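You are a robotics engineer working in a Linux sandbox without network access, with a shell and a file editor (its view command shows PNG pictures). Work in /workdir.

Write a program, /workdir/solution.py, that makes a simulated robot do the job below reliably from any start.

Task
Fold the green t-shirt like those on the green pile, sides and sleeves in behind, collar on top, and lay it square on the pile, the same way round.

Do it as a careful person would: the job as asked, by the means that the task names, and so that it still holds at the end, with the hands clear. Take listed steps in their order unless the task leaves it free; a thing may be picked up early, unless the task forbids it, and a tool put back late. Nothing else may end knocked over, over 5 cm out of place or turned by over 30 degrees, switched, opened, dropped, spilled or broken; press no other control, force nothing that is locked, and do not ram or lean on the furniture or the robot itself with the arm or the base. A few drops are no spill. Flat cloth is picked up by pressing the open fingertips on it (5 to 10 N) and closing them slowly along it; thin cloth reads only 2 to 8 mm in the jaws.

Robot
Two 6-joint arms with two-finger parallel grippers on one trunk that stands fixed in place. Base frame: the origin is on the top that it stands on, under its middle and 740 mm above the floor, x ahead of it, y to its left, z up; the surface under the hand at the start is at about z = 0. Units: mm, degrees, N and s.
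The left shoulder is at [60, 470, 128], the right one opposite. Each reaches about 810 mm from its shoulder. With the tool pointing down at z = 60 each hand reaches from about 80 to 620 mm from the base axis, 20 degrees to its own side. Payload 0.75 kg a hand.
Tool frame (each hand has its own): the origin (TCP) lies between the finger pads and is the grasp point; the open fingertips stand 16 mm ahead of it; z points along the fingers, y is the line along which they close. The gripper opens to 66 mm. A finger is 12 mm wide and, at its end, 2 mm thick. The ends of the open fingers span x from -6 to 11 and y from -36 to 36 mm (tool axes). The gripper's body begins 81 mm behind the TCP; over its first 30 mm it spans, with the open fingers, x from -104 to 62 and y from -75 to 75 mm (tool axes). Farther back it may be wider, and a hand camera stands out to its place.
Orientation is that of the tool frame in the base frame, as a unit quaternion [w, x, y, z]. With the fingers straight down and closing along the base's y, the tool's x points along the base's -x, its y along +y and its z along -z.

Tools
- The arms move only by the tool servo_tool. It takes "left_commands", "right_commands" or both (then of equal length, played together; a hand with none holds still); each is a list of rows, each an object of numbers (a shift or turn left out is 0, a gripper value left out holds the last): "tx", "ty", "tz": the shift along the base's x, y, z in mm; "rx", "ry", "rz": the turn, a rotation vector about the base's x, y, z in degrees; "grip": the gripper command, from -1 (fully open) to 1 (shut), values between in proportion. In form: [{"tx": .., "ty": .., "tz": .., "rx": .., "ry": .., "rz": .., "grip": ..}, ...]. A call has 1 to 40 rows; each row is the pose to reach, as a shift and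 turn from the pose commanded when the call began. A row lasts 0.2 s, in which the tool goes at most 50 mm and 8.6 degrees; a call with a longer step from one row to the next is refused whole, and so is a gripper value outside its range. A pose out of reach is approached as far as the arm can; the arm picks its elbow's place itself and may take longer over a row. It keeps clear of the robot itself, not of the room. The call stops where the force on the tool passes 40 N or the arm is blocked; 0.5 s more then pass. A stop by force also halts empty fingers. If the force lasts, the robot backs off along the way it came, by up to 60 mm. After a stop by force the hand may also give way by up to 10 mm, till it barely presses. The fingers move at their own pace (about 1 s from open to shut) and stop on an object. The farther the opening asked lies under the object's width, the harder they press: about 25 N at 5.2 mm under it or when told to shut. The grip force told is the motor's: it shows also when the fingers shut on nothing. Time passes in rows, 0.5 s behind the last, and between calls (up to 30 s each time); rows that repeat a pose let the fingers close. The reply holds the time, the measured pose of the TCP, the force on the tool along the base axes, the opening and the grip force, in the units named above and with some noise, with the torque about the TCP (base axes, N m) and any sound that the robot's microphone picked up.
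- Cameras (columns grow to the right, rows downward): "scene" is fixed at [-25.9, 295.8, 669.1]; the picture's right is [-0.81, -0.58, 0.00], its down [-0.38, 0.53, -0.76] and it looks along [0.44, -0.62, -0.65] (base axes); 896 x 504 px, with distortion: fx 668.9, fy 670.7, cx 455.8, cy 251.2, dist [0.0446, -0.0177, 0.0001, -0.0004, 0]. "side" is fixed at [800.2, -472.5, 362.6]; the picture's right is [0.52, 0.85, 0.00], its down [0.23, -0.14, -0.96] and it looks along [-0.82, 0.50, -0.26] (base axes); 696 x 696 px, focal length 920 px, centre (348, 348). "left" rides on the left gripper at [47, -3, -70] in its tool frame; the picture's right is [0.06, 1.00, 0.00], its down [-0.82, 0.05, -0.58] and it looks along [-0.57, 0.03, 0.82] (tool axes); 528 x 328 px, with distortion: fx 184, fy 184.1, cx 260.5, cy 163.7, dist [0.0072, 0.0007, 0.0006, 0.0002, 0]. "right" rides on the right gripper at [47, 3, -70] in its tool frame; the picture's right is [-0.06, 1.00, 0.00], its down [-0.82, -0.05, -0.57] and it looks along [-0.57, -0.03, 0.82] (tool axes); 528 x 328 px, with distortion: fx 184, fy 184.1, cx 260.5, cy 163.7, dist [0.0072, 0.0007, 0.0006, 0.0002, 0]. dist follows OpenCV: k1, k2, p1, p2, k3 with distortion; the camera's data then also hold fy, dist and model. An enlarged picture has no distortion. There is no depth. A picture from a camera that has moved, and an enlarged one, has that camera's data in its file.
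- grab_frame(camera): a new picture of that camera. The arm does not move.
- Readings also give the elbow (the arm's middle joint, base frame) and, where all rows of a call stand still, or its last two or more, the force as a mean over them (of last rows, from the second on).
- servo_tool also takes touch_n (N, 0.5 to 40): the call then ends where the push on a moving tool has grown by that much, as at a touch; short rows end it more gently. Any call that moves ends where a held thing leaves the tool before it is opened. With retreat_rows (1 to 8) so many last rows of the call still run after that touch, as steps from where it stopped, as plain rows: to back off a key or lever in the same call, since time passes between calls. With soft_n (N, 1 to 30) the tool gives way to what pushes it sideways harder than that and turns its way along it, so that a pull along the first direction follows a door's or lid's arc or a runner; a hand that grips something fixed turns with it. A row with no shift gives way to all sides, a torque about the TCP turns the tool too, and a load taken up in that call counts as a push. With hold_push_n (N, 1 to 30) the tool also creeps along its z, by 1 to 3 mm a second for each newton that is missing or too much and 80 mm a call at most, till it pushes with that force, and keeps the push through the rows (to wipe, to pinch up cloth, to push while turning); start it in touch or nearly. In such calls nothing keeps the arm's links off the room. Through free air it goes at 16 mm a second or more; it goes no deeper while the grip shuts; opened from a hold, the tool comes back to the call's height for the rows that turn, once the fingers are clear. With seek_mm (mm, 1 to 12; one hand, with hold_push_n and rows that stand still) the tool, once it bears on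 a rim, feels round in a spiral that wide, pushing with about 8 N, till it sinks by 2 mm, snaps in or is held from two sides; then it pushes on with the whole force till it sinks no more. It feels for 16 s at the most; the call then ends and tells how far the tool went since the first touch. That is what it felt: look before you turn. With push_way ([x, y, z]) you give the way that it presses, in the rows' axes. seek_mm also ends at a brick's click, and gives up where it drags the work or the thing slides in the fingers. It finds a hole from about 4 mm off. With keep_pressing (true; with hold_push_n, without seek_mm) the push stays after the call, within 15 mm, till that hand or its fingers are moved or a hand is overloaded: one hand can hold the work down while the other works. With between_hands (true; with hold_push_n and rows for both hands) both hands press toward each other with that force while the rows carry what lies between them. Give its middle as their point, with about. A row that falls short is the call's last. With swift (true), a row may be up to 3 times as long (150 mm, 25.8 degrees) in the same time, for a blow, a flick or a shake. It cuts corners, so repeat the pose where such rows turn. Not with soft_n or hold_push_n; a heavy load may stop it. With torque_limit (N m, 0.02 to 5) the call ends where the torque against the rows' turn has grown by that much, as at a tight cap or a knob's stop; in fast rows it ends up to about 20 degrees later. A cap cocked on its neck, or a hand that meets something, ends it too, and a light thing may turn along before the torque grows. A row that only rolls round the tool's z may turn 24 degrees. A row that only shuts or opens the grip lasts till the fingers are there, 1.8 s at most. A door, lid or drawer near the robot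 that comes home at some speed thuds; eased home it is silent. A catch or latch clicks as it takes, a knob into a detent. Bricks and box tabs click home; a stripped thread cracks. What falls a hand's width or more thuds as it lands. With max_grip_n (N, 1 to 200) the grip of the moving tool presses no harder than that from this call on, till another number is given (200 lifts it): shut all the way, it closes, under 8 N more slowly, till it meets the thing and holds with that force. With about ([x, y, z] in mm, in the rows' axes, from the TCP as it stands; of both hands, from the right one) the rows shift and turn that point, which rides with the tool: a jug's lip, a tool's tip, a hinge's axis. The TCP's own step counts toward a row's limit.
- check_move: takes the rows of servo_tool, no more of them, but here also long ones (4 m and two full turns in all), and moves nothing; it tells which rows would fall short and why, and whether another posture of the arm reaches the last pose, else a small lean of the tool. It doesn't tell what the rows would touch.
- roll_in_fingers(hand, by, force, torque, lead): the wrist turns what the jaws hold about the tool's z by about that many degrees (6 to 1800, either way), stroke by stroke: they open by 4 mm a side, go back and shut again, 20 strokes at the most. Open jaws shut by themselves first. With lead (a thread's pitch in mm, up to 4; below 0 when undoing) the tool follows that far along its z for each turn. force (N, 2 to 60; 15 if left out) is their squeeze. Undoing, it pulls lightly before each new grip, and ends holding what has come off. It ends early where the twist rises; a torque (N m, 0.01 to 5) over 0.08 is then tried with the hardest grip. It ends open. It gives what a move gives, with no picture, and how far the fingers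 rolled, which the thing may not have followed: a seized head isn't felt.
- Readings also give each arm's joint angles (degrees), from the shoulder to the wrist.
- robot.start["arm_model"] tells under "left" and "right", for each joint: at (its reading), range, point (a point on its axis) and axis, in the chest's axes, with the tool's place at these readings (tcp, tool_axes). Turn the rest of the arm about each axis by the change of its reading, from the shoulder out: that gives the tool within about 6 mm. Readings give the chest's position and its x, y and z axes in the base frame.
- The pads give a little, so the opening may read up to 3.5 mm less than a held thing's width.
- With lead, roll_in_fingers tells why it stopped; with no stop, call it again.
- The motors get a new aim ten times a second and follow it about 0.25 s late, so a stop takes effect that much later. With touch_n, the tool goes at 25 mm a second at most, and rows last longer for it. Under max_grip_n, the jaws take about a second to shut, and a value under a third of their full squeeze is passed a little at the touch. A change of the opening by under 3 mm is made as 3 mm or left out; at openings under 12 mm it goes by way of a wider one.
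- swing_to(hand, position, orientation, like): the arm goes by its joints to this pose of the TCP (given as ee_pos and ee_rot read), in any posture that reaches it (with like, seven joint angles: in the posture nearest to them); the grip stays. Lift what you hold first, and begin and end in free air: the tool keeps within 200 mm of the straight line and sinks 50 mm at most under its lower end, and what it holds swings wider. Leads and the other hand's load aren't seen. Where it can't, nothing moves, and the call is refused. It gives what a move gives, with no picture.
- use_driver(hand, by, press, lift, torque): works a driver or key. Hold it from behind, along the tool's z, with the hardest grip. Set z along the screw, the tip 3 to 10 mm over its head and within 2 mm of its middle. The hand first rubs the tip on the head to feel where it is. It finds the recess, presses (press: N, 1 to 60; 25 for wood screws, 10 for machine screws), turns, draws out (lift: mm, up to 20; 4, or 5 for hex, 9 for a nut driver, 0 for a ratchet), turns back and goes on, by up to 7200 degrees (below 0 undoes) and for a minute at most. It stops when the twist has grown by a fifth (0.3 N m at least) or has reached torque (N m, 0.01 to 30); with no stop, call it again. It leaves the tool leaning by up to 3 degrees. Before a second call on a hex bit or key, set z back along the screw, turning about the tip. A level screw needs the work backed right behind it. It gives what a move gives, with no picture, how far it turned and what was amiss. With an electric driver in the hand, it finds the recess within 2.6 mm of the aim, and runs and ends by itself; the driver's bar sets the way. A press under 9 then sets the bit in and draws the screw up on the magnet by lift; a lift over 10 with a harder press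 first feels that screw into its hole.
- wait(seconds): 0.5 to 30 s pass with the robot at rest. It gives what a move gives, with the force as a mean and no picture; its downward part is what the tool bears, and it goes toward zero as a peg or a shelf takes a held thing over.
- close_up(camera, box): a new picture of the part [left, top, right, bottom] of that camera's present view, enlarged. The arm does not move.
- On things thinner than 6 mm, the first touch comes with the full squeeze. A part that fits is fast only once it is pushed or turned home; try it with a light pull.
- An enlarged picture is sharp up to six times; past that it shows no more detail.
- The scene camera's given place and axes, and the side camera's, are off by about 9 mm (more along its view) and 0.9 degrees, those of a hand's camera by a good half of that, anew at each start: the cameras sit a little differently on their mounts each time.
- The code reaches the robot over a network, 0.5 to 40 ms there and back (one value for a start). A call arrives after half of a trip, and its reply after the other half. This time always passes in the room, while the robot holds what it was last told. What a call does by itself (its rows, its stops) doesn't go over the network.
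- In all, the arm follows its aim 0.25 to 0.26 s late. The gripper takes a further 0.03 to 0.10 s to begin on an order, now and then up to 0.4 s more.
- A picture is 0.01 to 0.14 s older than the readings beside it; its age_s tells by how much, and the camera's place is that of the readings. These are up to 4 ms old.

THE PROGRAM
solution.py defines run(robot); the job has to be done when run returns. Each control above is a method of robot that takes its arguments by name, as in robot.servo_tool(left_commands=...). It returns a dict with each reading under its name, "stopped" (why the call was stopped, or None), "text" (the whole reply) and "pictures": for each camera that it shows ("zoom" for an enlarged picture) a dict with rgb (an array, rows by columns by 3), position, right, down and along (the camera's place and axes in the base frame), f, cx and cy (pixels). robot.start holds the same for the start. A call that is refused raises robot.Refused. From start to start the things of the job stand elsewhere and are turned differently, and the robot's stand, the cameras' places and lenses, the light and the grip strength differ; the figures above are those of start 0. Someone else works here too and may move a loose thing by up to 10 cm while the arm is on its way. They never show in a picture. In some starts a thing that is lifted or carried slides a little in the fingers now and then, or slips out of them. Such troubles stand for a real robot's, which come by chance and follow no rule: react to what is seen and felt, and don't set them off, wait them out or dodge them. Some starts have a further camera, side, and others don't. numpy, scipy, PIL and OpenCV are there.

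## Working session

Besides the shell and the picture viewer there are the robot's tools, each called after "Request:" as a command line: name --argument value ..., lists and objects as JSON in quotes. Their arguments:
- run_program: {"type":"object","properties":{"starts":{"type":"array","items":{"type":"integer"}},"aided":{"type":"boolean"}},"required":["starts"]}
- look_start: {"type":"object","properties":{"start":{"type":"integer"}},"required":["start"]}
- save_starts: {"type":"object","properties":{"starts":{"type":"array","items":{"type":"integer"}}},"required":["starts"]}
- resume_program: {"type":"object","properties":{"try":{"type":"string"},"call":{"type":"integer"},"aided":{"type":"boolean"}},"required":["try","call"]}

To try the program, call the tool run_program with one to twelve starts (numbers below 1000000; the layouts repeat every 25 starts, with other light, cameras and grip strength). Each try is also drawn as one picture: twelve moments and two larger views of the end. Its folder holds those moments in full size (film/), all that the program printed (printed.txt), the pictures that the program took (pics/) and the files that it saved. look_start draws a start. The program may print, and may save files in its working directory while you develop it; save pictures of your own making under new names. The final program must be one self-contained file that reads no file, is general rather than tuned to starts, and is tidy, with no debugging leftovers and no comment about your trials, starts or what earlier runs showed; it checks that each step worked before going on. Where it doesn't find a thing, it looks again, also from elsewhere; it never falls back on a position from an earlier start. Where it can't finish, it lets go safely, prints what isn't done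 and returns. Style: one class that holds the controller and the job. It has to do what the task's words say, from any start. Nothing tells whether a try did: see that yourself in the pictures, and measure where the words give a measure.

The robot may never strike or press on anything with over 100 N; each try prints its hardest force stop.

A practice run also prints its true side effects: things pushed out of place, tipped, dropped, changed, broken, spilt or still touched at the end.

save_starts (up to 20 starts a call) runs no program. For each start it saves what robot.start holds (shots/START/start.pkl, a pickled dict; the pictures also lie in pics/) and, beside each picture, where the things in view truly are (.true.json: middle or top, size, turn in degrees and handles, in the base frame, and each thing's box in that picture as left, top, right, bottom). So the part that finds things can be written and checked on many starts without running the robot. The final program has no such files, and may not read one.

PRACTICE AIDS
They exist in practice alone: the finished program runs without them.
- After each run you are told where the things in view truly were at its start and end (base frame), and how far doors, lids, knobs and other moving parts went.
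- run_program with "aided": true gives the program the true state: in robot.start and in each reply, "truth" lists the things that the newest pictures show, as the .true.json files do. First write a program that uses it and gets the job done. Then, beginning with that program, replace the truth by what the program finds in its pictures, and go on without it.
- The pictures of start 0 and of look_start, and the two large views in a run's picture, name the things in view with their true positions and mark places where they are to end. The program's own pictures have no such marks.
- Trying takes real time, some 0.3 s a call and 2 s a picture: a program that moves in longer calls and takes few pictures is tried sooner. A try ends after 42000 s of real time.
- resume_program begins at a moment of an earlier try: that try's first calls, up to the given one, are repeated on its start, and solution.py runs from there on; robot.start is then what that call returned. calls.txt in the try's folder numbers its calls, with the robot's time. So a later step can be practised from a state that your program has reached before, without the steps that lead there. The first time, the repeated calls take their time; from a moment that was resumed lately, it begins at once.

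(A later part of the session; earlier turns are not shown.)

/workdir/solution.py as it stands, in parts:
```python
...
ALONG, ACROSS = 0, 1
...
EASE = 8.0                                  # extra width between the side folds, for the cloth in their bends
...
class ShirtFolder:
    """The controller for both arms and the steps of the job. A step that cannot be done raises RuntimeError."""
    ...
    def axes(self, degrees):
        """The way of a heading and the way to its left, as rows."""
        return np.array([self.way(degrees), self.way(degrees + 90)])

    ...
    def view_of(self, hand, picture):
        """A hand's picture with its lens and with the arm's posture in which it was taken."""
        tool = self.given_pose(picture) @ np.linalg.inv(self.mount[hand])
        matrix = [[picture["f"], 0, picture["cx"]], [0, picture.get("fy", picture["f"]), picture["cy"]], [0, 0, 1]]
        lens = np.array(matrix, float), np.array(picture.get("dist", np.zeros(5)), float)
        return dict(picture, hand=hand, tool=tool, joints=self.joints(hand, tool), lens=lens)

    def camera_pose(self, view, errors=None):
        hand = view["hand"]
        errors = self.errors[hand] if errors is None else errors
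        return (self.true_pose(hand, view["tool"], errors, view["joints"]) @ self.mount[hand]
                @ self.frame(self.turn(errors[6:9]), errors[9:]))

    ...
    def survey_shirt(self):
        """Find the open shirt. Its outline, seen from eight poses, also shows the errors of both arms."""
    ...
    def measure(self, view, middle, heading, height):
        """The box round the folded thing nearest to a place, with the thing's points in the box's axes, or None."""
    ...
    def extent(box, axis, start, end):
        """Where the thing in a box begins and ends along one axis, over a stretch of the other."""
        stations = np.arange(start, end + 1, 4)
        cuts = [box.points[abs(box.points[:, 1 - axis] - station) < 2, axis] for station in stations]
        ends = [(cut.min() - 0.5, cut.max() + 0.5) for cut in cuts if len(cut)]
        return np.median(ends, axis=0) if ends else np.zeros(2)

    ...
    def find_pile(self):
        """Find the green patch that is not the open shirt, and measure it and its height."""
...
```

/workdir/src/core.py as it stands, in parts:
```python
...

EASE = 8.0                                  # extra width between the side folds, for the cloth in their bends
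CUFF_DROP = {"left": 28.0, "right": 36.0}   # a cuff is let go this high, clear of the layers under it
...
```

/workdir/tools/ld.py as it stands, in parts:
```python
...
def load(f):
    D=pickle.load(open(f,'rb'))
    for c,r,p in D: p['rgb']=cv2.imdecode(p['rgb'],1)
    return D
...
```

```bash
cd /workdir && sed -n 480,940p solution.py
```

```text
            return np.prod(np.ptp(np.percentile(points[::3] @ self.axes(angle).T, [1.5, 98.5], axis=0), axis=0))

        heading = min(heading + np.arange(-44, 45, 4.0), key=area)
        heading = min(heading + np.arange(-3, 3.1, 0.5), key=area)
        box = SimpleNamespace(heading=heading, height=height, view=view, points=points @ self.axes(heading).T)
        near, far = np.sort(box.points[:, 0])[[2, -3]] + [-2, 2]
        right, left = self.extent(box, ACROSS, near + 20, far - 20)
        centre = np.array([near + far, right + left]) / 2
        box.middle, box.length, box.width = centre @ self.axes(heading), far - near, left - right
        box.points -= centre
        return box

    @staticmethod
    def extent(box, axis, start, end):
        """Where the thing in a box begins and ends along one axis, over a stretch of the other."""
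        stations = np.arange(start, end + 1, 4)
        cuts = [box.points[abs(box.points[:, 1 - axis] - station) < 2, axis] for station in stations]
        ends = [(cut.min() - 0.5, cut.max() + 0.5) for cut in cuts if len(cut)]
        return np.median(ends, axis=0) if ends else np.zeros(2)

    def sides_of(self, box, start, end):
        """A thing's right and left side over a stretch, each as the hand on that side sees it from close above."""
        sides = dict(zip(("right", "left"), self.extent(box, ACROSS, start, end)))
        spots = {hand: self.on_box(box, (start + end) / 2, across) for hand, across in sides.items()}
        self.go({hand: [np.r_[spot, z, box.heading, 0, 0] for z in (110, 58)] for hand, spot in spots.items()},
                grips=dict.fromkeys(HANDS, OPENING))
        self.state = self.robot.wait(seconds=0.5)
        for hand, spot in spots.items():
            grid = self.grid(spot, box.heading, (end - start) / 2, 30, 1.0)
            cloth = self.plan_view(self.look(hand), grid, box.height)[1] > 0
            beyond = 30.5 - np.median(cloth[:, ::-SIDE[hand]].argmax(axis=1))
            if abs(beyond) < 25:
                sides[hand] += SIDE[hand] * beyond
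        return np.array(list(sides.values()))

    def collar_lead(self, box):
        """Above 0 where the collar is at a box's far end: the neck line is hollow between its tips, a fold is not."""
        stations = np.arange(-64, 65, 4)
        ends = np.array([self.extent(box, ALONG, station, station) for station in stations]) * [-1, 1]
        tips = (ends[stations > 30].max(axis=0) + ends[stations < -30].max(axis=0)) / 2
        hollows = np.clip(tips - ends[abs(stations) <= 40], 0, None)
        near, far = np.ma.masked_greater(hollows, 25).mean(axis=0).filled(0)
        return far - near

    def collar_on(self, pile, view):
        """Find the collar in a view of the stack, by the seams and print round it as the bare pile showed them.

        Gives how far it lies left of the pile's middle, and the area of deep shadow that it casts where it stands up.
        """
        def shade(view, middle, heading, half_length, half_width, height):
            grid = self.grid(middle, heading, half_length, half_width, STEP)
            return grid, self.plan_view(view, grid, height)[0][..., 1].astype(np.float32)

        def lines(picture):
            sharp, soft = (cv2.GaussianBlur(np.log(picture + 5), (0, 0), blur) for blur in (1, 4))
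            return np.clip(sharp - soft, -0.04, 0.04)

        centre, height, matches = self.on_box(pile, 72 - pile.length / 2, 0), self.top + 18, []
        pattern = lines(shade(pile.view, centre, pile.heading, 50, 82, self.top - 2)[1])
        for heading in pile.heading + np.arange(-20, 21, 2):
            grid, picture = shade(view, centre, heading, 90, 138, height)
            scores = cv2.matchTemplate(lines(picture), pattern + pattern[:, ::-1], cv2.TM_CCOEFF_NORMED)
            best = np.unravel_index(scores.argmax(), scores.shape) + np.array(pattern.shape) // 2
            matches.append((scores.max(), heading, grid[tuple(best)]))
        _, heading, centre = max(matches, key=lambda match: match[0])
        neck = centre - 40 * self.way(heading)
        inside, chest = (shade(view, middle, heading, 18, 44, height)[1] for middle in (neck, centre))
        return (neck - pile.middle) @ self.way(pile.heading + 90), np.sum(inside < 0.4 * np.median(chest)) * STEP ** 2

    def on_box(self, box, along, across):
        return box.middle + np.array([along, across]) @ self.axes(box.heading)

    def inspect(self, hand, middle, heading, height, what):
        """Measure a folded thing from above, following it if it is not where it was thought."""
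        for shift in (0, 0, 0, SIDE[hand] * 100, 0, -SIDE[hand] * 100, 0):
            spot = middle + shift * self.way(heading + 90)
            place = np.r_[spot - 48 * self.way(heading), 235 + height, heading, -10 * self.way(heading)]
            box = self.measure(self.look_from(hand, place), spot, heading, height)
            if box is not None:
                if not shift and np.linalg.norm(box.middle - middle) < 25 and abs(box.heading - heading) < 12:
                    return box
                middle, heading = box.middle, box.heading
        raise RuntimeError(f"the {what} was not found")

    def top_of(self, box):
        """A thing's height, from the level at which a second view of its print agrees best with the first."""
        place = np.r_[self.on_box(box, 45, -80), 235 + box.height, box.heading, -10 * self.way(box.heading)]
        views = box.view, self.look_from("left", place)
        grid = self.grid(box.middle, box.heading, 0.42 * box.length, 0.42 * box.width, STEP)

        def likeness(height):
            (first, seen), (second, also_seen) = (self.plan_view(view, grid, height) for view in views)
            both = cv2.erode(np.uint8((seen != 0) & (also_seen != 0)), np.ones((5, 5))) > 0
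            return np.corrcoef(first[both].sum(axis=1), second[both].sum(axis=1))[0, 1] if both.sum() > 500 else -1

        return max(np.arange(10.0, 130.0, 2.0), key=likeness) + 5

    def find_pile(self):
        """Find the green patch that is not the open shirt, and measure it and its height."""
        for place in ([200, 300, 260, 0, 0, 0], [230, 150, 260, 0, 0, 0], [300, 400, 260, 0, 0, 0]):
            patches = self.patches(self.look_from("left", place), [330, 250], 0, 30)
            if patches:
                pile = self.inspect("left", max(patches, key=len).mean(axis=0), 0.0, 30, "pile")
                self.top = self.top_of(pile)
                self.pile = self.measure(pile.view, pile.middle, pile.heading, self.top - 10) or pile
                if self.collar_lead(self.pile) > 4:
                    raise RuntimeError("the pile's collars point away from the robot")
                return
        raise RuntimeError("no green pile was seen")

    # ------------------------------------------------------------------ grips

    def pinch(self, spots, opening):
        """Pinch an edge. A spot is (the inner finger's point, the heading over the edge, yaw, lean)."""
        def place(hand, width, above=0):
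            point, outward, yaw, lean = spots[hand]
            return np.r_[point + self.way(outward) * max(width, 6) / 2, 6 + above, yaw, lean]

        return self.shut(place, spots, opening, 5)

    def clamp(self, spots):
        """Take all layers of an edge: the inner finger pins them while the outer one sweeps along the table."""
        def place(hand, width, above=0):
            point, outward, yaw = spots[hand]
            half = max(width, 6) / 2
            tilt = np.arcsin(min(3 / half, 0.42))
            return np.r_[point + self.way(outward) * half * np.cos(tilt), above + 10 - half * np.sin(tilt),
                         yaw, -self.way(outward) * np.degrees(tilt)]

        return self.shut(place, spots, 62, 10)

    def shut(self, place, hands, opening, count):
        """Come down on the cloth and close along it."""
        widths = [opening] * 3 + list(np.linspace(opening, 0, count + 1)[1:]) + [0, 0]
        self.go({hand: [place(hand, opening, 80), place(hand, opening, 26)] for hand in hands},
                grips=dict.fromkeys(hands, opening))
        done = (self.move({hand: [place(hand, opening)] for hand in hands}, speed=15)
                and self.play({hand: [place(hand, width) for width in widths] for hand in hands},
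                              dict.fromkeys(hands, widths), hold_push_n=7, push_way=[0, 0, -1]))
        for hand in hands:
            self.aim[hand][2, 3] = self.reading(hand)[2, 3] - 8 * done
            self.taken[hand] = self.aimed(hand) * [1, 1, 0, 1, 1, 1] + [0, 0, 6, 0, 0, 0]
        return done

    def holds(self, least):
        """Whether each hand that has shut has at least this much cloth in its jaws."""
        return all(least <= self.state[hand + "_width"] < 14 for hand in self.taken)

    def carry(self, steps, speed):
        """Take the held cloth through steps of one place a hand."""
        return self.go({hand: [step[hand] for step in steps] for hand in self.taken}, speed=speed, free=False)

    def let_go(self, shift):
        """Open on the spot and draw the fingers off along the way that the held edge has to fall."""
        ends, self.taken = {hand: self.aimed(hand) for hand in self.taken}, {}
        self.play({hand: [end] * 3 + [self.reachable(hand, end + np.r_[shift * share, 0, 0, 0], 2)
                                      for share in (0.3, 0.6, 1)] for hand, end in ends.items()},
                  dict.fromkeys(ends, 36))
        self.go({hand: [end + np.r_[shift + 50 * UP, 0, 0, 0]] for hand, end in ends.items()})

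    def put_back(self):
        """Bring what the hands still hold back to where they took it, and let go."""
        self.go({hand: self.arc(self.aimed(hand), place + np.r_[8 * UP, 0, 0, 0], 0.4, 4)
                 for hand, place in self.taken.items()}, speed=30, free=False)
        self.let_go(25 * UP)

    @staticmethod
    def arc(start, end, rise, count):
        """Places along an arc whose height is this share of half its span."""
        shares = np.arange(1, count + 1) / count
        places = start + (end - start) * (0.3 * (1 - np.cos(np.pi * shares)) + 0.4 * shares)[:, None]
        places[:, 2] += rise * np.linalg.norm((end - start)[:2]) / 2 * np.sin(np.pi * shares)
        return places

    # ------------------------------------------------------------------ the folds

    def fold_side(self, hand):
        """Swing the cuff across the back, which takes the whole side over; then fold in what still lies outside."""
        side, line = SIDE[hand], (self.pile.width + EASE) / 2
        half = self.shirt[3:].reshape(-1, 2)
        cuff = half[CUFF_TOP] + 0.43 * (half[CUFF_LOW] - half[CUFF_TOP]) - [0, 20]
        for tries_left in range(4, -1, -1):
            outside = self.cloth_beyond(self.overlook(hand), side, line)
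            if len(outside) * STEP ** 2 < 300:
                return
            if not tries_left:
                raise RuntimeError(f"the {hand} side does not stay folded")
            if np.linalg.norm(outside - cuff, axis=1).min() < 5:
                self.swing_over(hand, *cuff, line)
            else:
                along, across = outside[outside[:, 1] > outside[:, 1].max() - 10].mean(axis=0)
                self.swing_over(hand, min(along, half[HEM, 0] - 18), across - 14, line)

    def swing_over(self, hand, along, across, line):
        """Pinch the shirt's edge at this point and swing it briskly over a fold line."""
        side, heading = SIDE[hand], self.shirt[2]
        spot = self.on_shirt(along, side * across), heading + 90 * side, heading, [0, 0]
        if not (self.pinch({hand: spot}, 36) and self.holds(0.8)):
            self.let_go(25 * UP)
            return
        span, lean = 2 * (across - line), {"left": -40, "right": -20}[hand]
        start = self.taken[hand]
        end = self.reachable(hand, np.r_[self.on_shirt(along - 0.055 * span, side * (across - span)), CUFF_DROP[hand],
                                         heading, lean * self.way(heading + 90)], 0)
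        last, rows = self.aim[hand][:3, 3], []
        for place, share in zip([*self.arc(start, end, 0.5, 2), end], (0.5, 1, 1)):
            place = np.r_[place[:3], start[3:] + (end[3:] - start[3:]) * share]
            step = self.motor_pose(hand, place)[:3, 3] - last
            place[:3] -= step * max(0, 1 - 147 / max(np.linalg.norm(step), 1))
            last = self.motor_pose(hand, place)[:3, 3]
            rows.append(place)
        self.play({hand: rows}, swift=True)
        self.let_go(np.r_[-12 * side * self.way(heading + 90), 30])

    def fold_sides(self):
        for hand in HANDS:
            self.fold_side(hand)
            if hand == "left":
                self.park(hand)

    def fold_half(self):
        """Carry the hem in both hands up to the shoulders."""
        for least in (1.5, 1.2, 0.7):
            strip = self.measure(self.overlook("right"), self.shirt[:2], self.shirt[2], 7)
            if strip is None or strip.length < 1.7 * self.pile.length or strip.width > self.pile.width + 60:
                raise RuntimeError("the shirt does not lie in a straight strip")
            if self.carry_hem(strip, least):
                self.let_go(np.r_[-22 * self.way(strip.heading), 16])
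                self.go({"left": [[220, 120, 150, -60, 0, 0], PARK["left"]], "right": [[200, -200, 150, 60, 0, 0]]})
                return self.check_packet(self.on_box(strip, -strip.length / 4, 0), strip.heading)
            self.put_back()
            self.park("left")
        raise RuntimeError("the hem could not be held")

    def carry_hem(self, strip, least):
        """Pinch both corners of the hem and bring them over the shoulders; tells whether they stayed in the jaws."""
        heading, neck = strip.heading, -strip.length / 2
        hem = self.extent(strip, ALONG, -16, 16)[1]
        stretches = (neck + 40, neck + 115), (hem - 70, hem - 15)
        self.narrowest = min(np.ptp(self.extent(strip, ACROSS, *stretch)) for stretch in stretches)
        shoulders, corners = (self.sides_of(strip, *stretch) for stretch in stretches)
        spread, lean = np.ptp(corners) / 2 - 24, {"left": -33, "right": 26}
        self.go({hand: [np.r_[self.on_box(strip, hem - 50, side * 170), 110, heading - 90 * side, 0, -25 * side]]
                 for hand, side in SIDE.items()})
        if not self.pinch({hand: (self.on_box(strip, hem - 14, corners.mean() + side * spread), heading,
                                  heading - 90 * side, lean[hand] * self.way(heading + 90))
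                           for hand, side in SIDE.items()}, 38):
            return False
        ends = {hand: np.r_[self.on_box(strip, neck + HEM_SHORT + 20, shoulders.mean() + side * spread), 18,
                            heading - 90 * side, np.array([-12, -25 * side]) @ self.axes(heading)]
                for hand, side in SIDE.items()}
        steps = [dict(zip(HANDS, places))
                 for places in zip(*(self.arc(self.taken[hand], ends[hand], 0.55, 8) for hand in HANDS))]
        return self.carry(steps[:1], 44) and self.holds(least) and self.carry(steps[1:], 44) and self.holds(0.5)

    def check_packet(self, middle, heading):
        """Measure the folded shirt, which has to be about as large as those on the pile."""
        self.packet = self.inspect("right", middle, heading, 12, "folded shirt")
        if self.packet.width > self.packet.length + 10:
            heading = self.packet.heading - np.copysign(90, self.packet.heading)
            self.packet = self.inspect("right", self.packet.middle, heading, 12, "folded shirt")
        if abs(self.packet.length - self.pile.length) > 55 or abs(self.packet.width - self.pile.width) > 55:
            raise RuntimeError("the folded shirt is not of the pile's size")

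    def turn_round(self):
        """Lead the folded shirt by its open end, under the fingertips, till its fold faces the robot."""
        facing, radius = self.packet.heading, 165
        for _ in range(4):
            lead = radius + 50 - self.packet.length / 2
            first, last = self.packet.middle + lead * self.way(facing), WORK_SPOT - lead * self.way(0)
            places = [np.r_[first + (last - first) * share - radius * self.way(heading), 12, heading, 0, 0]
                      for share, heading in zip(np.linspace(0, 1, 13), np.linspace(facing, 182, 13))]
            self.go({"right": [places[0] + np.r_[above * UP, 0, 0, 0] for above in (68, 23)]}, grips={"right": OPENING})
            self.go({"right": places[:1]}, speed=15)
            self.drag("right", [places[1:]], 3, 44)
            self.rise(["right"], 100)
            self.check_packet(WORK_SPOT, 0.0)
            facing = self.packet.heading + 180 * (self.collar_lead(self.packet) > -2)
            if abs(facing - 180) < 12 and np.linalg.norm(self.packet.middle - WORK_SPOT) < 45:
                return
        raise RuntimeError("the folded shirt did not turn round")

    # ------------------------------------------------------------------ the pile

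    def shift_pile(self, pile, y, heading):
        """Slide the pile to this y and heading; gives its new box."""
        for _ in range(3):
            most = 0.25 * abs(y - pile.middle[1])
            turned = pile.heading + np.clip(heading - pile.heading, -most, most)
            pile = self.inspect("left", self.push_pile(pile, y, turned), turned, pile.height, "pile")
            if abs(pile.middle[1] - y) < 15:
                return pile
        raise RuntimeError("the pile does not slide as pushed")

    def push_pile(self, pile, y, heading):
        """Push the pile by a long side with the open left fingers, along an arc; gives the arc's end."""
        headings = np.linspace(pile.heading, heading, 21)
        steps = [self.way(angle + 90) for angle in (headings[1:] + headings[:-1]) / 2]
        track = np.cumsum([np.zeros(2), *steps], axis=0)
        track = pile.middle + track * (y - pile.middle[1]) / track[-1, 1]
        side = np.sign(pile.middle[1] - y)

        def place(index, gap, height=9):
            outward = side * self.way(headings[index] + 90)
            point = track[index] + outward * (self.pile.width / 2 + gap)
            return np.r_[point, height, headings[index] - 90, -15 * outward]

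        stretches = [[place(index, 11 - 2 * side) for index in stretch]
                     for stretch in ([0], range(2, 7, 2), range(8, 15, 2), range(16, 21, 2))]
        self.go({"left": [place(0, 45, 150), place(0, 45, 70)]}, grips={"left": OPENING})
        self.go({"left": [place(0, 45)]}, speed=25)
        # Drawn toward the shoulder, the fingertips tend to climb the pile; pushed away, they would jam on the table.
        if side < 0:
            self.drag("left", stretches, 2, 22)
        else:
            for places in stretches:
                if not self.go({"left": places}, speed=22):
                    break
        here = self.where("left")
        back = -side * self.way(here[3])
        self.go({"left": [here + np.r_[out * back, up, 0, 0, 0] for out, up in ((30, 20), (42, 145))]})
        return track[-1]

    def lay_on(self, pile):
        """Take the folded shirt by both sides of its open end, let it hang, and lay it collar up on the pile."""
        for more, least in ((0, 5.4), (4, 5.0), (8, 3.0)):
            self.check_packet(self.packet.middle, self.packet.heading)
            if self.carry_packet(self.packet, pile, HOLD_BACK + more, BITE + more, least):
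                break
            self.put_back()
            self.park("left")
        else:
            raise RuntimeError("the folded shirt could not be held")
        path = (0, 0), (3, 4), (8, 8), (20, 12), (40, 16), (55, 34), (60, 70)
        self.taken, left = {}, self.way(pile.heading + 90)
        self.go({hand: [self.aimed(hand) + np.r_[side * out * left, up, 0, 0, 0] for out, up in path]
                 for hand, side in SIDE.items()}, grips=dict.fromkeys(HANDS, [12, 24, 36]), free=False)

    def carry_packet(self, packet, pile, back, depth, least):
        """Clamp the folded shirt, hang it over the pile's far end and lay it back; tells whether it stayed held."""
        station = packet.length / 2 - back
        overhang = np.ptp(self.extent(packet, ACROSS, station - 16, station + 4)) - self.narrowest
        sides = self.sides_of(packet, station - 16, station + 4)
        centre, spread = sides.mean(), np.ptp(sides) / 2 - np.clip(overhang, 0, 10) - depth
        if not (self.clamp({hand: (self.on_box(packet, station, centre + side * spread), packet.heading + 90 * side,
                                   packet.heading) for hand, side in SIDE.items()}) and self.holds(least)):
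            return False

        def both(box, along, across, height, roll, lean, low=False):
            return {hand: np.r_[self.on_box(box, along, across + side * (spread + TAUT[low])), height + low * SAG[hand],
                                box.heading - side * roll, -side * lean * self.way(box.heading + 90)]
                    for hand, side in SIDE.items()}

        hang, far, end = self.top + packet.length - back, packet.length / 2, 8 - station
        lift = [both(packet, station - 5, centre, 45, 20, 30)]
        cross = [both(packet, station - 25, centre, 110, 55, 56), both(packet, station - 60, centre, 190, 80, 70),
                 both(packet, station - 60, 60, hang + 32, 90, 72), both(pile, far + 10, 0, hang + 32, 90, 72)]
        lay = [both(pile, far + 5, -2, hang - 15, 90, 72), both(pile, far - 40, 0, hang - 30, 100, 66),
               both(pile, far - 100, 3, hang - 85, 115, 55),
               both(pile, end + 35, 4, self.top + RELEASE + 38, 138, 38, low=True),
               both(pile, end, 4, self.top + RELEASE, 162, 33, low=True)]
        if not (self.carry(lift, 35) and self.holds(least - 0.4)):
            return False
        if not self.carry(cross, 35) and self.holds(1.0):
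            self.carry(cross[-1:], 35)
        if not self.holds(1.0):
            return False
        if not self.carry(lay, 30):
            self.carry(lay[-1:], 30)
        return True

    def smooth(self, pile, along, starts, ends):
        """Press on the top with both hands and stroke across it. Starts and ends are outward from its middle."""
        def both(outward, above):
            return {hand: [np.r_[self.on_box(pile, along, side * out), self.top + up,
                                 pile.heading - 90 * side, -side * 35 * self.way(pile.heading + 90)]]
                    for (hand, side), (out, up) in zip(SIDE.items(), np.broadcast(np.full(2, outward), above))}

        press = dict(hold_push_n=2, push_way=[0, 0, -1])
        self.go(both(100, 110), grips=dict.fromkeys(HANDS, 24))
        self.go(both(starts, STROKE + 36))
        for _ in range(2):      # the second move takes out the lag of the first
            self.go(both(starts, STROKE), speed=12)
        self.play({hand: [self.aimed(hand)] * 5 for hand in HANDS}, **press)
        if np.any(ends != starts):
            self.go(both(ends, [self.where(hand)[2] - self.top + SAG[hand] / 2 for hand in HANDS]), speed=8, **press)
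        self.go(both(ends + 6, 105))

    def tidy_collar(self, pile):
        """Stroke the collar till it lies flat in the middle; gives the stack's box and whether it does."""
        sides = np.array(list(SIDE.values()))
        for tries_left in range(3, -1, -1):
            self.go({"right": [[300, -150, 200, 90, 0, 10]]})
            whole = self.inspect("left", pile.middle, pile.heading, self.top + 14, "pile")
            offset, shadow = self.collar_on(pile, whole.view)
            flat = shadow < 260
            if (flat and abs(offset) < 14) or not tries_left:
                return whole, flat and abs(offset) < 22
            starts = np.clip(52 + sides * offset, 30, 74)
            shift = np.clip(1.3 * offset, -24, 24)              # the cloth follows the fingers only in part
            self.smooth(pile, -66, starts, starts - sides * shift + (6 if flat else 18))

    def check_stack(self, whole, pile):
        """The stack has to look as the pile did: as much print on top, the collar at the same end, no larger."""
        green = [len(box.points) * STEP ** 2 / (box.length * box.width) for box in (whole, pile)]
        if abs(green[0] - green[1]) > 0.09 or self.collar_lead(whole) > 4:
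            raise RuntimeError("the shirt does not lie collar up on the pile")
        if whole.length > pile.length + 25 or whole.width > pile.width + 35:
            raise RuntimeError("the shirt stands out over the pile's edges")

    def stack(self):
        """Slide the pile to where both hands reach over it, lay the shirt on it, and slide it back to its place."""
        self.park("right")
        home = self.inspect("left", self.pile.middle, self.pile.heading, self.top - 10, "pile")
        whole = pile = self.shift_pile(home, *PILE_SPOT)
        try:
            self.lay_on(pile)
            self.smooth(pile, -64, 39, 72)
            self.smooth(pile, 82, 55, 55)
            whole, neat = self.tidy_collar(pile)
            if abs(whole.heading - pile.heading) < 10:      # the top shirt's slant is not that of the pile under it
                whole.heading = pile.heading
        finally:
            if self.taken:
                self.put_back()
            self.park("right")
            whole = self.shift_pile(whole, home.middle[1], home.heading)
        self.check_stack(whole, pile)
        if not neat:
            raise RuntimeError("the collar does not lie flat in the middle")

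    # ------------------------------------------------------------------ the job

    def work(self):
        """Do the steps in their order. Whatever stops one, the hands let go and the rest is told."""
        steps = [("finding the shirt", self.survey_shirt), ("finding the pile", self.find_pile),
                 ("folding in the sides", self.fold_sides), ("folding the shirt in half", self.fold_half),
                 ("turning it round", self.turn_round), ("laying it on the pile", self.stack)]
        for index, (_, step) in enumerate(steps):
            try:
                step()
            except Exception as error:
                print(f"Stopped: {error}. Not done: {', '.join(name for name, _ in steps[index:])}.")
                if self.taken:
                    self.put_back()
                self.rise(HANDS, 60)
                break
        else:
            print("The shirt lies folded on the pile.")
        self.park(*HANDS)


def run(robot):
    ShirtFolder(robot).work()
```

View /workdir/view/m2.jpg

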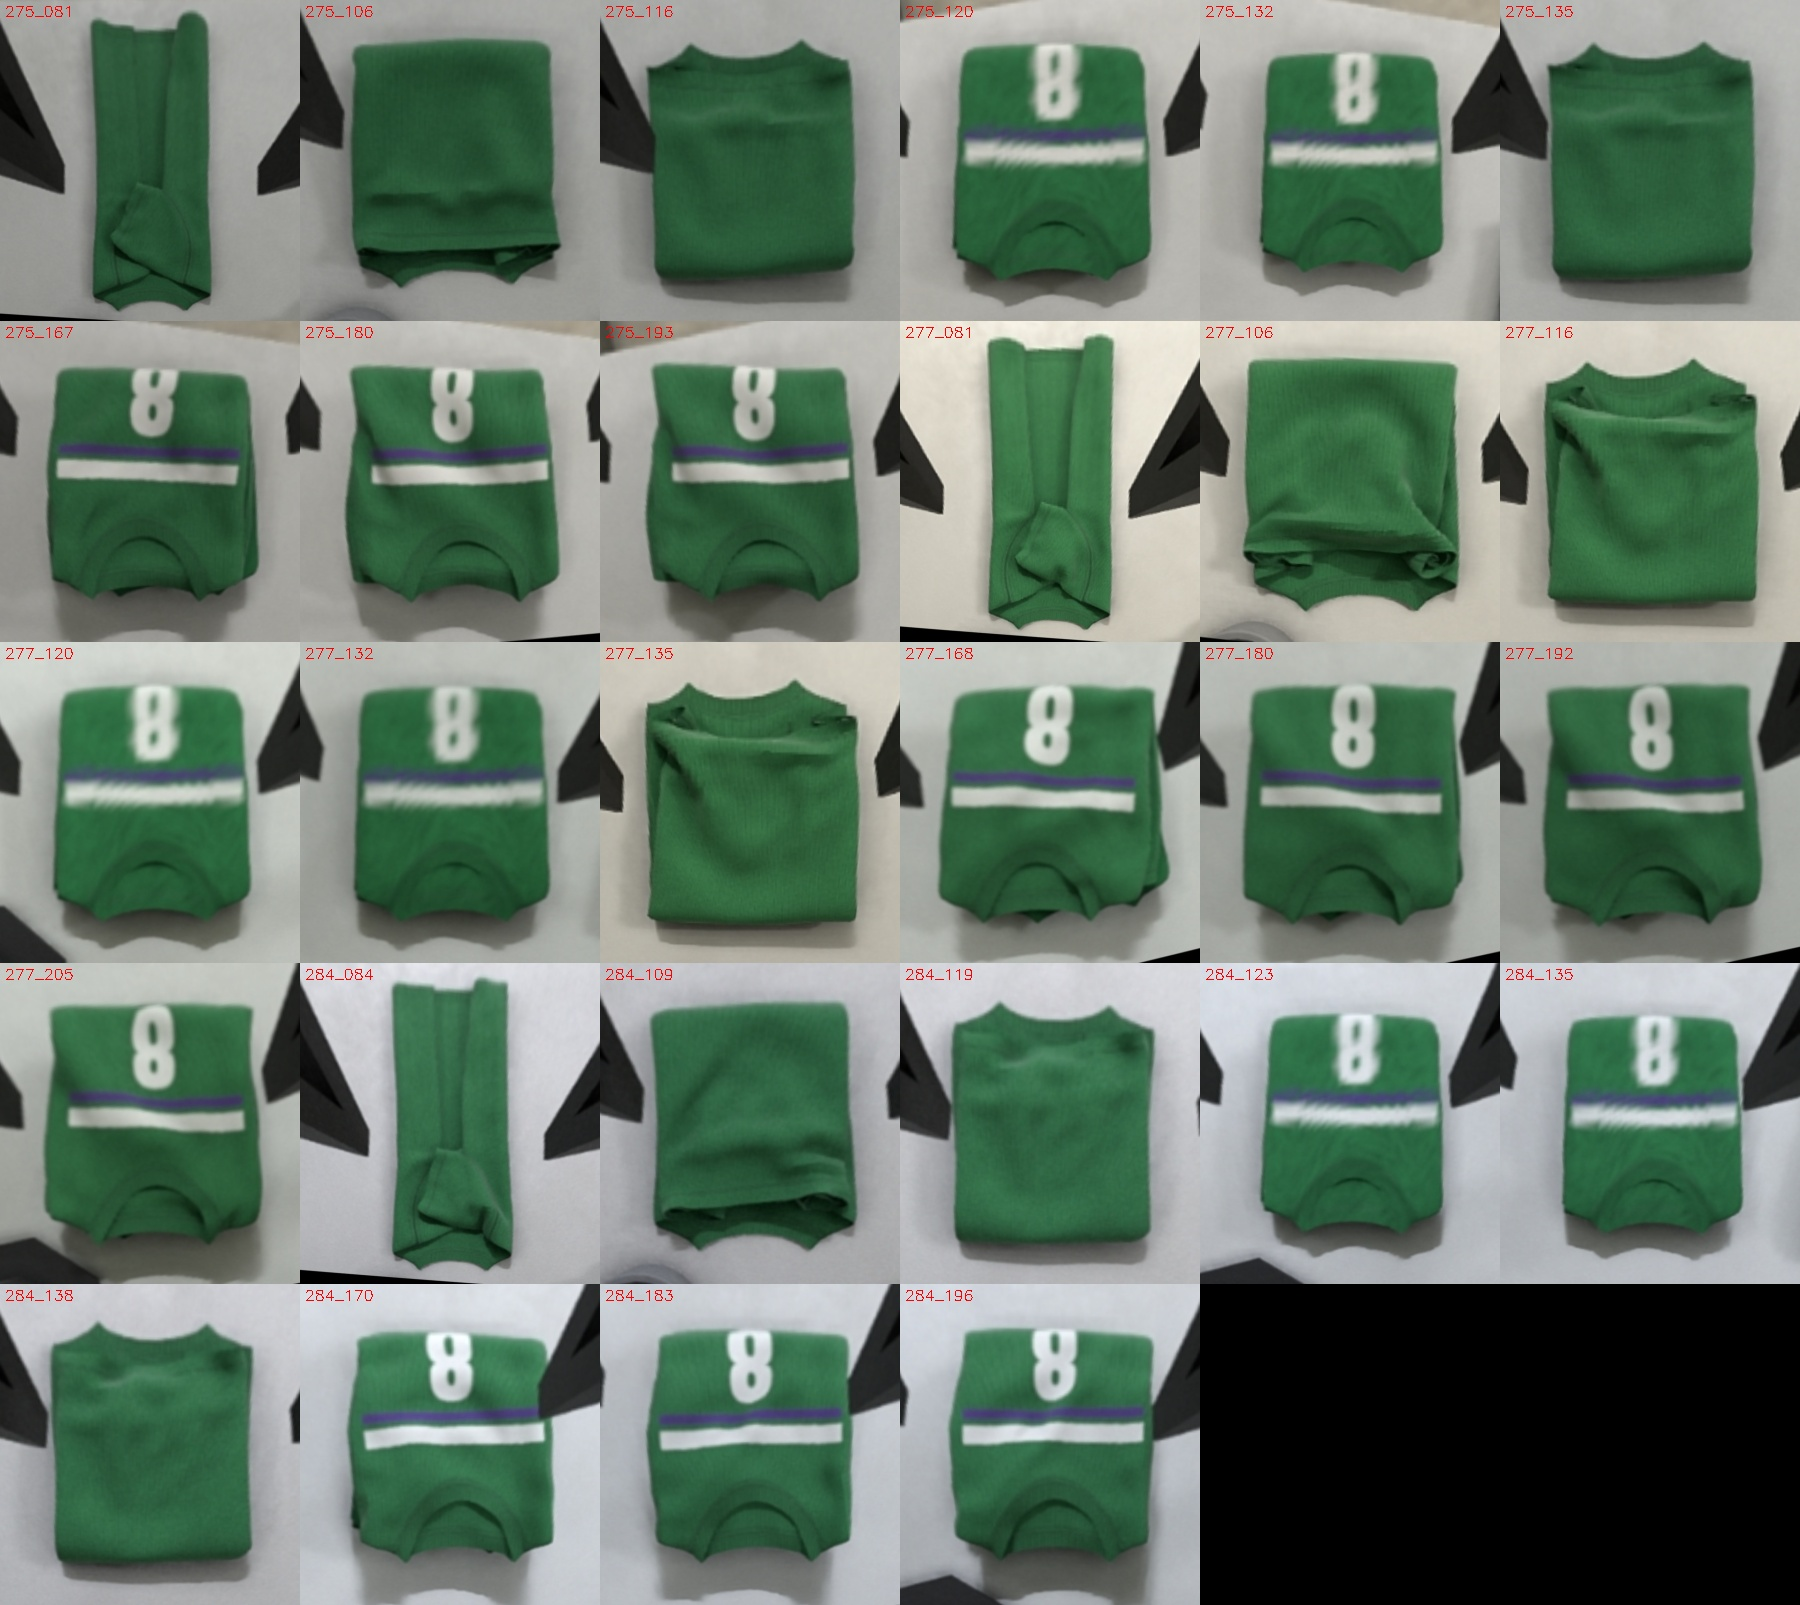

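View /workdir/runs/072_start277/film/11_271s.png

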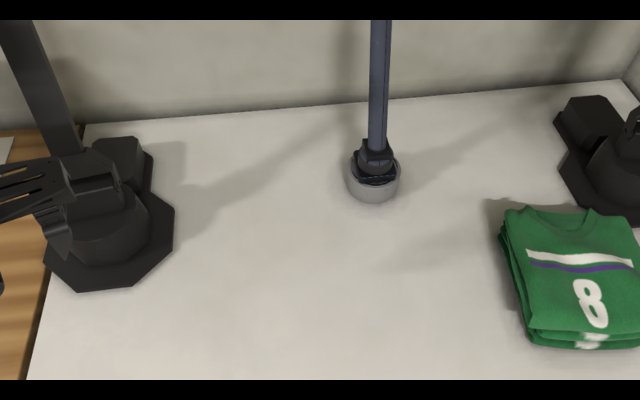

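```bash
cd /workdir && ls view/*.txt; python3 - <<'EOF'
import json,glob
for p in sorted(glob.glob('/workdir/shots/277/pics/*.true.json'))[:1]:
    print(json.dumps(json.load(open(p)))[:1500])
EOF
cat > tools/overhang.py <<'EOF'
# usage: overhang.py RUN table : how far the top shirt's outline stands out over the pile's true outline (mm)
import sys,glob,json,pickle,os,numpy as np,cv2
run_,tab=sys.argv[1:3]
exec(open('/workdir/solution.py').read())
class R: pass
def pic(p):
    d=json.load(open(p[:-4]+'.json')); d['rgb']=cv2.imread(p)[...,::-1].copy(); return d
for row in np.loadtxt(tab,ndmin=2):
    n=int(row[0]); d=f'/workdir/runs/{run_}_start{n}'
    r=R(); r.start=pickle.load(open(f'/workdir/shots/{n}/start.pkl','rb'))
    P=[p for p in sorted(glob.glob(d+'/pics/*.png')) if '/000_' not in p]; it=iter(P)
    f=ShirtFolder(r); f.park=lambda *a:None; f.look_from=lambda h,p: f.view_of(h,pic(next(it)))
    f.survey_shirt(); f.find_pile()
    off=f.pile.middle-row[1:3]; c=row[7:9]; h=row[9]-90; A=f.axes(h)
    v=f.view_of('left',pic(P[-1])); out=[]
    for z in (56,46):
        b=f.measure(v,c,h,z)
        pts=(b.middle+b.points@f.axes(b.heading)-c-off)@A.T
        lo,hi=np.sort(pts,axis=0)[[3,-4]]
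        out.append('z%d near %3.0f far %3.0f right %3.0f left %3.0f'%(z,-lo[0]-114.5,hi[0]-114.5,-lo[1]-94.5,hi[1]-94.5))
    print(n,' | '.join(out),'| calls',sum(1 for _ in open(d+'/calls.txt')),'pics',len(P))
EOF
python3 tools/overhang.py 072 view/t072.txt & python3 tools/overhang.py 070 view/t070.txt > /tmp/o070.txt 2>&1; wait; cat /tmp/o070.txt
```

```text
view/t023.txt
view/t026.txt
view/t037.txt
view/t039.txt
view/t045.txt
view/t070.txt
view/t072.txt
{"time_s": 0.0, "things": [{"name": "green t-shirt", "centre": [279.0, -100.0, 2.0], "corners": [[164.0, 153.0, 3.0], [164.0, -352.0, 3.0], [511.0, -266.0, 2.0], [510.0, 67.0, 2.0]], "top_z": 8.0, "own_corners": [[510.0, 67.0, 2.0], [511.0, -266.0, 2.0], [164.0, -352.0, 3.0], [164.0, 153.0, 3.0]], "lies_open": 1.0, "neck": [76.0, -100.0, 2.0], "box": [-10, -5, 361, 193]}, {"name": "folded green t-shirt", "centre": [247.0, 269.0, 31.0], "size": [189.0, 229.0, 21.0], "yaw": 85.0, "tilt": 0, "foot_top_z": [21.0, 42.0], "box": [358, -5, 532, 135]}, {"name": "folded green t-shirt", "centre": [249.0, 282.0, 10.0], "size": [189.0, 229.0, 21.0], "yaw": 83.0, "tilt": 0, "foot_top_z": [-2.0, 22.0], "box": [352, -3, 417, 123]}]}
273 z56 near   2 far -13 right  -1 left   8 | z46 near   2 far  -7 right   1 left  10 | calls 156 pics 31
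274 z56 near  -5 far  -8 right   3 left  -4 | z46 near  -5 far  -2 right   5 left   0 | calls 153 pics 30
275 z56 near  -0 far  -9 right  -6 left  13 | z46 near   2 far  -3 right  -4 left  17 | calls 164 pics 31
276 z56 near  -0 far  -9 right   7 left   2 | z46 near   2 far  -5 right   9 left   4 | calls 156 pics 31
277 z56 near   5 far  -4 right   3 left  16 | z46 near   7 far   2 right   5 left  20 | calls 175 pics 32
278 z56 near  -5 far  -4 right   6 left  11 | z46 near  -5 far   4 right  10 left  15 | calls 153 pics 30
279 z56 near  -5 far  -6 right  -1 left  -2 | z46 near  -5 far   0 right   3 left   2 | calls 153 pics 30
280 z56 near   1 far  -4 right  -3 left   2 | z46 near   1 far   0 right  -1 left   4 | calls 153 pics 30
281 z56 near  -4 far -17 right   1 left  -0 | z46 near  -2 far -11 right   3 left   2 | calls 156 pics 31
282 z56 near   4 far -15 right   1 left -10 | z46 near   4 far -11 right   3 left  -6 | calls 153 pics 30
283 z56 near  -3 far -16 right   8 left  -3 | z46 near  -3 far -10 right  12 left  -1 | calls 156 pics 31
284 z56 near   6 far -21 right   4 left  -3 | z46 near   8 far -15 right   6 left  -1 | calls 167 pics 32
261 z56 near  -4 far -11 right   1 left   6 | z46 near  -4 far  -5 right   5 left   8 | calls 153 pics 30
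262 z56 near  -1 far  -8 right  -1 left  -2 | z46 near   1 far  -2 right   1 left   2 | calls 153 pics 30
263 z56 near  -6 far  -9 right   0 left   3 | z46 near  -4 far  -5 right   4 left   5 | calls 156 pics 31
264 z56 near   0 far -19 right   4 left   3 | z46 near   2 far -13 right   6 left   7 | calls 153 pics 30
265 z56 near  -7 far   6 right  -2 left  15 | z46 near  -7 far  12 right  -0 left  19 | calls 156 pics 31
266 z56 near  -2 far -15 right   3 left -10 | z46 near  -2 far  -9 right   5 left  -6 | calls 156 pics 31
267 z56 near  -0 far -13 right  -1 left   8 | z46 near   2 far  -7 right   3 left  10 | calls 153 pics 30
268 z56 near  12 far -17 right  -1 left  14 | z46 near  14 far -11 right   1 left  18 | calls 164 pics 31
269 z56 near  -4 far  -9 right   4 left   3 | z46 near  -2 far  -3 right   6 left   7 | calls 156 pics 31
270 z56 near  -5 far  -8 right  -2 left   9 | z46 near  -5 far  -2 right  -0 left  13 | calls 153 pics 30
271 z56 near  -0 far -11 right   0 left   1 | z46 near   2 far  -5 right   4 left   5 | calls 153 pics 30
272 z56 near  -8 far  -1 right  -2 left   1 | z46 near  -8 far   5 right  -0 left   5 | calls 153 pics 30
```

```bash
cd /workdir && ls runs/072_start284/pics | grep png | tr '\n' ' '; echo; ls runs/072_start283/pics | grep png | tr '\n' ' '; echo; for n in 273 274 275 276 277 278 279 280 281 282 283 284; do cmp runs/072_start$n/solution.py solution.py; done; python3 -m py_compile solution.py && echo compiled; grep -nE "open\(|imwrite|truth|pickle|#.*(start [0-9]|trial|run [0-9])" solution.py; rm -rf __pycache__
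```

```text
000_left.png 000_right.png 000_scene.png 000_side.png 005_right.png 008_right.png 012_right.png 015_right.png 019_right.png 024_left.png 027_left.png 031_left.png 035_left.png 040_left.png 043_left.png 046_left.png 050_left.png 054_left.png 065_left.png 070_right.png 081_right.png 084_right.png 088_right.png 089_left.png 092_right.png 093_left.png 109_right.png 119_right.png 123_left.png 135_left.png 138_right.png 141_right.png 142_left.png 170_left.png 183_left.png 196_left.png 
000_left.png 000_right.png 000_scene.png 000_side.png 005_right.png 008_right.png 012_right.png 015_right.png 019_right.png 024_left.png 028_left.png 031_left.png 035_left.png 040_left.png 043_left.png 047_left.png 050_left.png 054_left.png 065_left.png 070_right.png 081_right.png 084_right.png 088_right.png 089_left.png 092_right.png 093_left.png 108_right.png 117_right.png 122_left.png 133_left.png 137_right.png 140_right.png 141_left.png 169_left.png 182_left.png 
compiled
```

```bash
cd /workdir && ls tools; cat > tools/widths.py <<'EOF'
# usage: widths.py RUN start... : fold lines of the strip relative to the shirt's middle, packet and stack sizes
import sys,glob,json,pickle,os,numpy as np,cv2
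from multiprocessing import Pool
exec(open('/workdir/solution.py').read())
class R: pass
def pic(p):
    d=json.load(open(p[:-4]+'.json')); d['rgb']=cv2.imread(p)[...,::-1].copy(); return d
def one(d):
    n=int(d.split('start')[-1])
    r=R(); r.start=pickle.load(open(f'/workdir/shots/{n}/start.pkl','rb'))
    P=[p for p in sorted(glob.glob(d+'/pics/*.png')) if '/000_' not in p]; it=iter(P)
    f=ShirtFolder(r); f.park=lambda *a:None; f.look_from=lambda h,p: f.view_of(h,pic(next(it)))
    f.survey_shirt(); f.find_pile(); rest=list(it)
    s=f.shirt; line=(f.pile.width+EASE)/2
    v=f.view_of('right',pic(rest[3])); b=f.measure(v,s[:2],s[2],7)
    pts=(b.middle+b.points@f.axes(b.heading)-s[:2])@f.axes(s[2]).T
    box=SimpleNamespace(points=pts)
    e=[f.extent(box,ACROSS,a,a+40) for a in (-180,-100,0,160)]
    out='%d x%4.0f y%4.0f h%5.1f line %4.1f | right '%(n,*s[:3],line)+' '.join('%4.0f'%(-q[0]-line) for q in e)+' | left '+' '.join('%4.0f'%(q[1]-line) for q in e)
    pk=[]
    for p in rest[4:]:
        h=p.split('_')[-1][:-4]; v=f.view_of(h,pic(p)); c=f.camera_pose(v)
        if c[2,3]<250 or h!='right': continue
        pk.append(f.measure(v,c[:2,3]+[90,0],0,12))
    b=pk[-1]
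    out+=' | packet %3.0fx%3.0f bbox %3.0f'%(b.length,b.width,np.ptp(np.sort(b.points[:,1])[[3,-4]]))
    return out,[-q[0]-line for q in e]+[q[1]-line for q in e]
if __name__=='__main__':
    ds=sorted(sum((glob.glob(f'/workdir/runs/{r}_start*') for r in sys.argv[1:]),[]))
    with Pool(4) as p: res=p.map(one,ds)
    for o,_ in res: print(o)
    a=np.array([x for _,x in res]); print('mean',a.mean(0).round(1),'sd',a.std(0).round(1))
EOF
nproc; OMP_NUM_THREADS=1 OPENBLAS_NUM_THREADS=1 python3 tools/widths.py 070 072
```

```text
an.py
build.sh
calib1.py
calib2.py
calib3.py
calib4.py
calib5.py
cl.py
crop.py
dry.py
dry2.py
f.sh
fake.py
final.sh
fits.pkl
fits4.pkl
hem.py
hx.py
ik.py
judge.py
ld.py
limits.py
mont.py
overhang.py
overview.py
push.py
rbuild.sh
rbuild2.sh
rbuild3.sh
reg.py
reg2.py
reg3.py
reg4.py
reg5.py
replay.py
ret.py
show.sh
sidecrop.py
skew.py
sn.py
st.py
state.py
state2.py
t1.py
t_cal.py
tips.py
tips_data.py
tips_data2.py
tp.py
2
261 x 280 y-102 h  0.2 line 94.0 | right   -2   -4   -6   -6 | left    0   -3   -1    5 | packet 225x192 bbox 195
262 x 280 y -99 h -0.3 line 92.5 | right   -4   -6  -12  -10 | left   -2   -2    2    8 | packet 226x183 bbox 185
263 x 282 y-100 h -0.0 line 92.5 | right   -0   -6  -10  -10 | left   -0   -2   -0    4 | packet 226x183 bbox 186
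264 x 285 y -95 h  0.3 line 93.5 | right   -3   -5   -5   -5 | left    3   -1    1    5 | packet 223x192 bbox 194
265 x 288 y-103 h -0.5 line 92.7 | right   -6   -8  -12  -16 | left   -0   -8  -10   -4 | packet 234x172 bbox 180
266 x 285 y -99 h  0.1 line 93.0 | right   -0   -6  -12  -14 | left   -6   -8   -8   -2 | packet 224x175 bbox 184
267 x 287 y-104 h -0.7 line 94.1 | right   -2   -6   -8   -8 | left    2   -2   -2    0 | packet 227x187 bbox 194
268 x 287 y-102 h -0.3 line 93.4 | right   -7   -7   -7   -1 | left    3    1    1    5 | packet 229x195 bbox 198
269 x 287 y-102 h -0.6 line 93.9 | right   -1   -7  -11  -13 | left    3    1    1    7 | packet 227x186 bbox 198
270 x 279 y-103 h  0.2 line 92.0 | right    0   -4   -9  -11 | left    0   -2    2    6 | packet 226x187 bbox 191
271 x 284 y -97 h -0.1 line 93.1 | right   -3   -9  -17  -21 | left    5   -3   -7   -5 | packet 226x183 bbox 188
272 x 280 y-104 h  0.4 line 92.7 | right    4    2   -2   -0 | left   -6  -12  -12   -6 | packet 225x182 bbox 186
273 x 286 y-102 h -0.8 line 92.0 | right    1   -1   -1   -1 | left    4    0    2    8 | packet 230x193 bbox 197
274 x 277 y-102 h -0.6 line 92.9 | right   -6   -8  -12  -12 | left   -2   -4   -0    4 | packet 230x179 bbox 185
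275 x 281 y-102 h  0.2 line 92.5 | right   -6   -8   -8   -6 | left    2   -4   -6   -2 | packet 224x187 bbox 190
276 x 284 y-100 h  0.1 line 92.5 | right   -2   -4   -8  -10 | left   -6   -6    0    6 | packet 229x184 bbox 186
277 x 286 y -92 h  0.4 line 93.5 | right   -3   -5   -3   -3 | left    5    1    1    5 | packet 231x195 bbox 198
278 x 286 y-100 h  0.3 line 92.6 | right   -0   -2   -6   -6 | left    6   -0   -0    6 | packet 229x188 bbox 197
279 x 284 y -99 h  0.7 line 92.5 | right    4    2   -0   -2 | left   -2   -8  -10   -6 | packet 222x186 bbox 190
280 x 287 y-103 h  0.2 line 91.9 | right  -11  -13  -15  -17 | left    3   -1   -3    5 | packet 230x176 bbox 178
281 x 286 y-101 h  0.1 line 92.5 | right   -6   -8  -14  -16 | left    0   -2    0    6 | packet 222x179 bbox 180
282 x 281 y -99 h  0.8 line 92.5 | right   -6   -8  -14  -18 | left   -4  -10   -8   -2 | packet 227x171 bbox 179
283 x 283 y-101 h -0.1 line 93.0 | right   -2   -6   -8  -10 | left   -0   -2   -2    6 | packet 227x186 bbox 189
284 x 286 y-104 h -0.1 line 92.0 | right   -5   -9  -14  -16 | left    5   -1   -1    3 | packet 224x179 bbox 184
mean [-2.8 -5.7 -9.  -9.7  0.5 -3.3 -2.6  2.5] sd [3.5 3.4 4.5 5.8 3.6 3.6 4.3 4.5]
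```

```bash
cd /workdir && grep -n "^EASE" src/*.py | head; cat tools/final.sh; sed -i 's/^EASE = 8.0 /EASE = 4.0 /' src/core.py && bash tools/final.sh; diff solution.py src/final_070.py
```

```text
src/core.py:26:EASE = 8.0                                  # extra width between the side folds, for the cloth in their bends
src/core_018.py:18:EASE = 8.0                                  # extra width between the side folds, for the cloth in their bends
src/core_020.py:19:EASE = 8.0                                  # extra width between the side folds, for the cloth in their bends
src/core_022.py:19:EASE = 8.0                                  # extra width between the side folds, for the cloth in their bends
src/core_023.py:26:EASE = 8.0                                  # extra width between the side folds, for the cloth in their bends
src/core_045.py:26:EASE = 8.0                                  # extra width between the side folds, for the cloth in their bends
src/final_023.py:26:EASE = 8.0                                  # extra width between the side folds, for the cloth in their bends
src/final_037.py:26:EASE = 8.0                                  # extra width between the side folds, for the cloth in their bends
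src/final_045.py:26:EASE = 8.0                                  # extra width between the side folds, for the cloth in their bends
src/final_070.py:26:EASE = 8.0                                  # extra width between the side folds, for the cloth in their bends
cd /workdir; cat src/core.py src/job.py > /tmp/s.py; printf '\n\ndef run(robot):\n    ShirtFolder(robot).work()\n' >> /tmp/s.py; cp /tmp/s.py solution.py
for p in "247 269 -5" "296 381 -17" "400 289 6" "317 309 25"; do python3 tools/dry2.py $p | tail -2; done
awk 'length>120{print FILENAME": "FNR": "length}' solution.py; wc -l solution.py
The shirt lies folded on the pile.
The shirt lies folded on the pile.
The shirt lies folded on the pile.
The shirt lies folded on the pile.
933 solution.py
26c26
< EASE = 4.0                                  # extra width between the side folds, for the cloth in their bends
---
> EASE = 8.0                                  # extra width between the side folds, for the cloth in their bends
```

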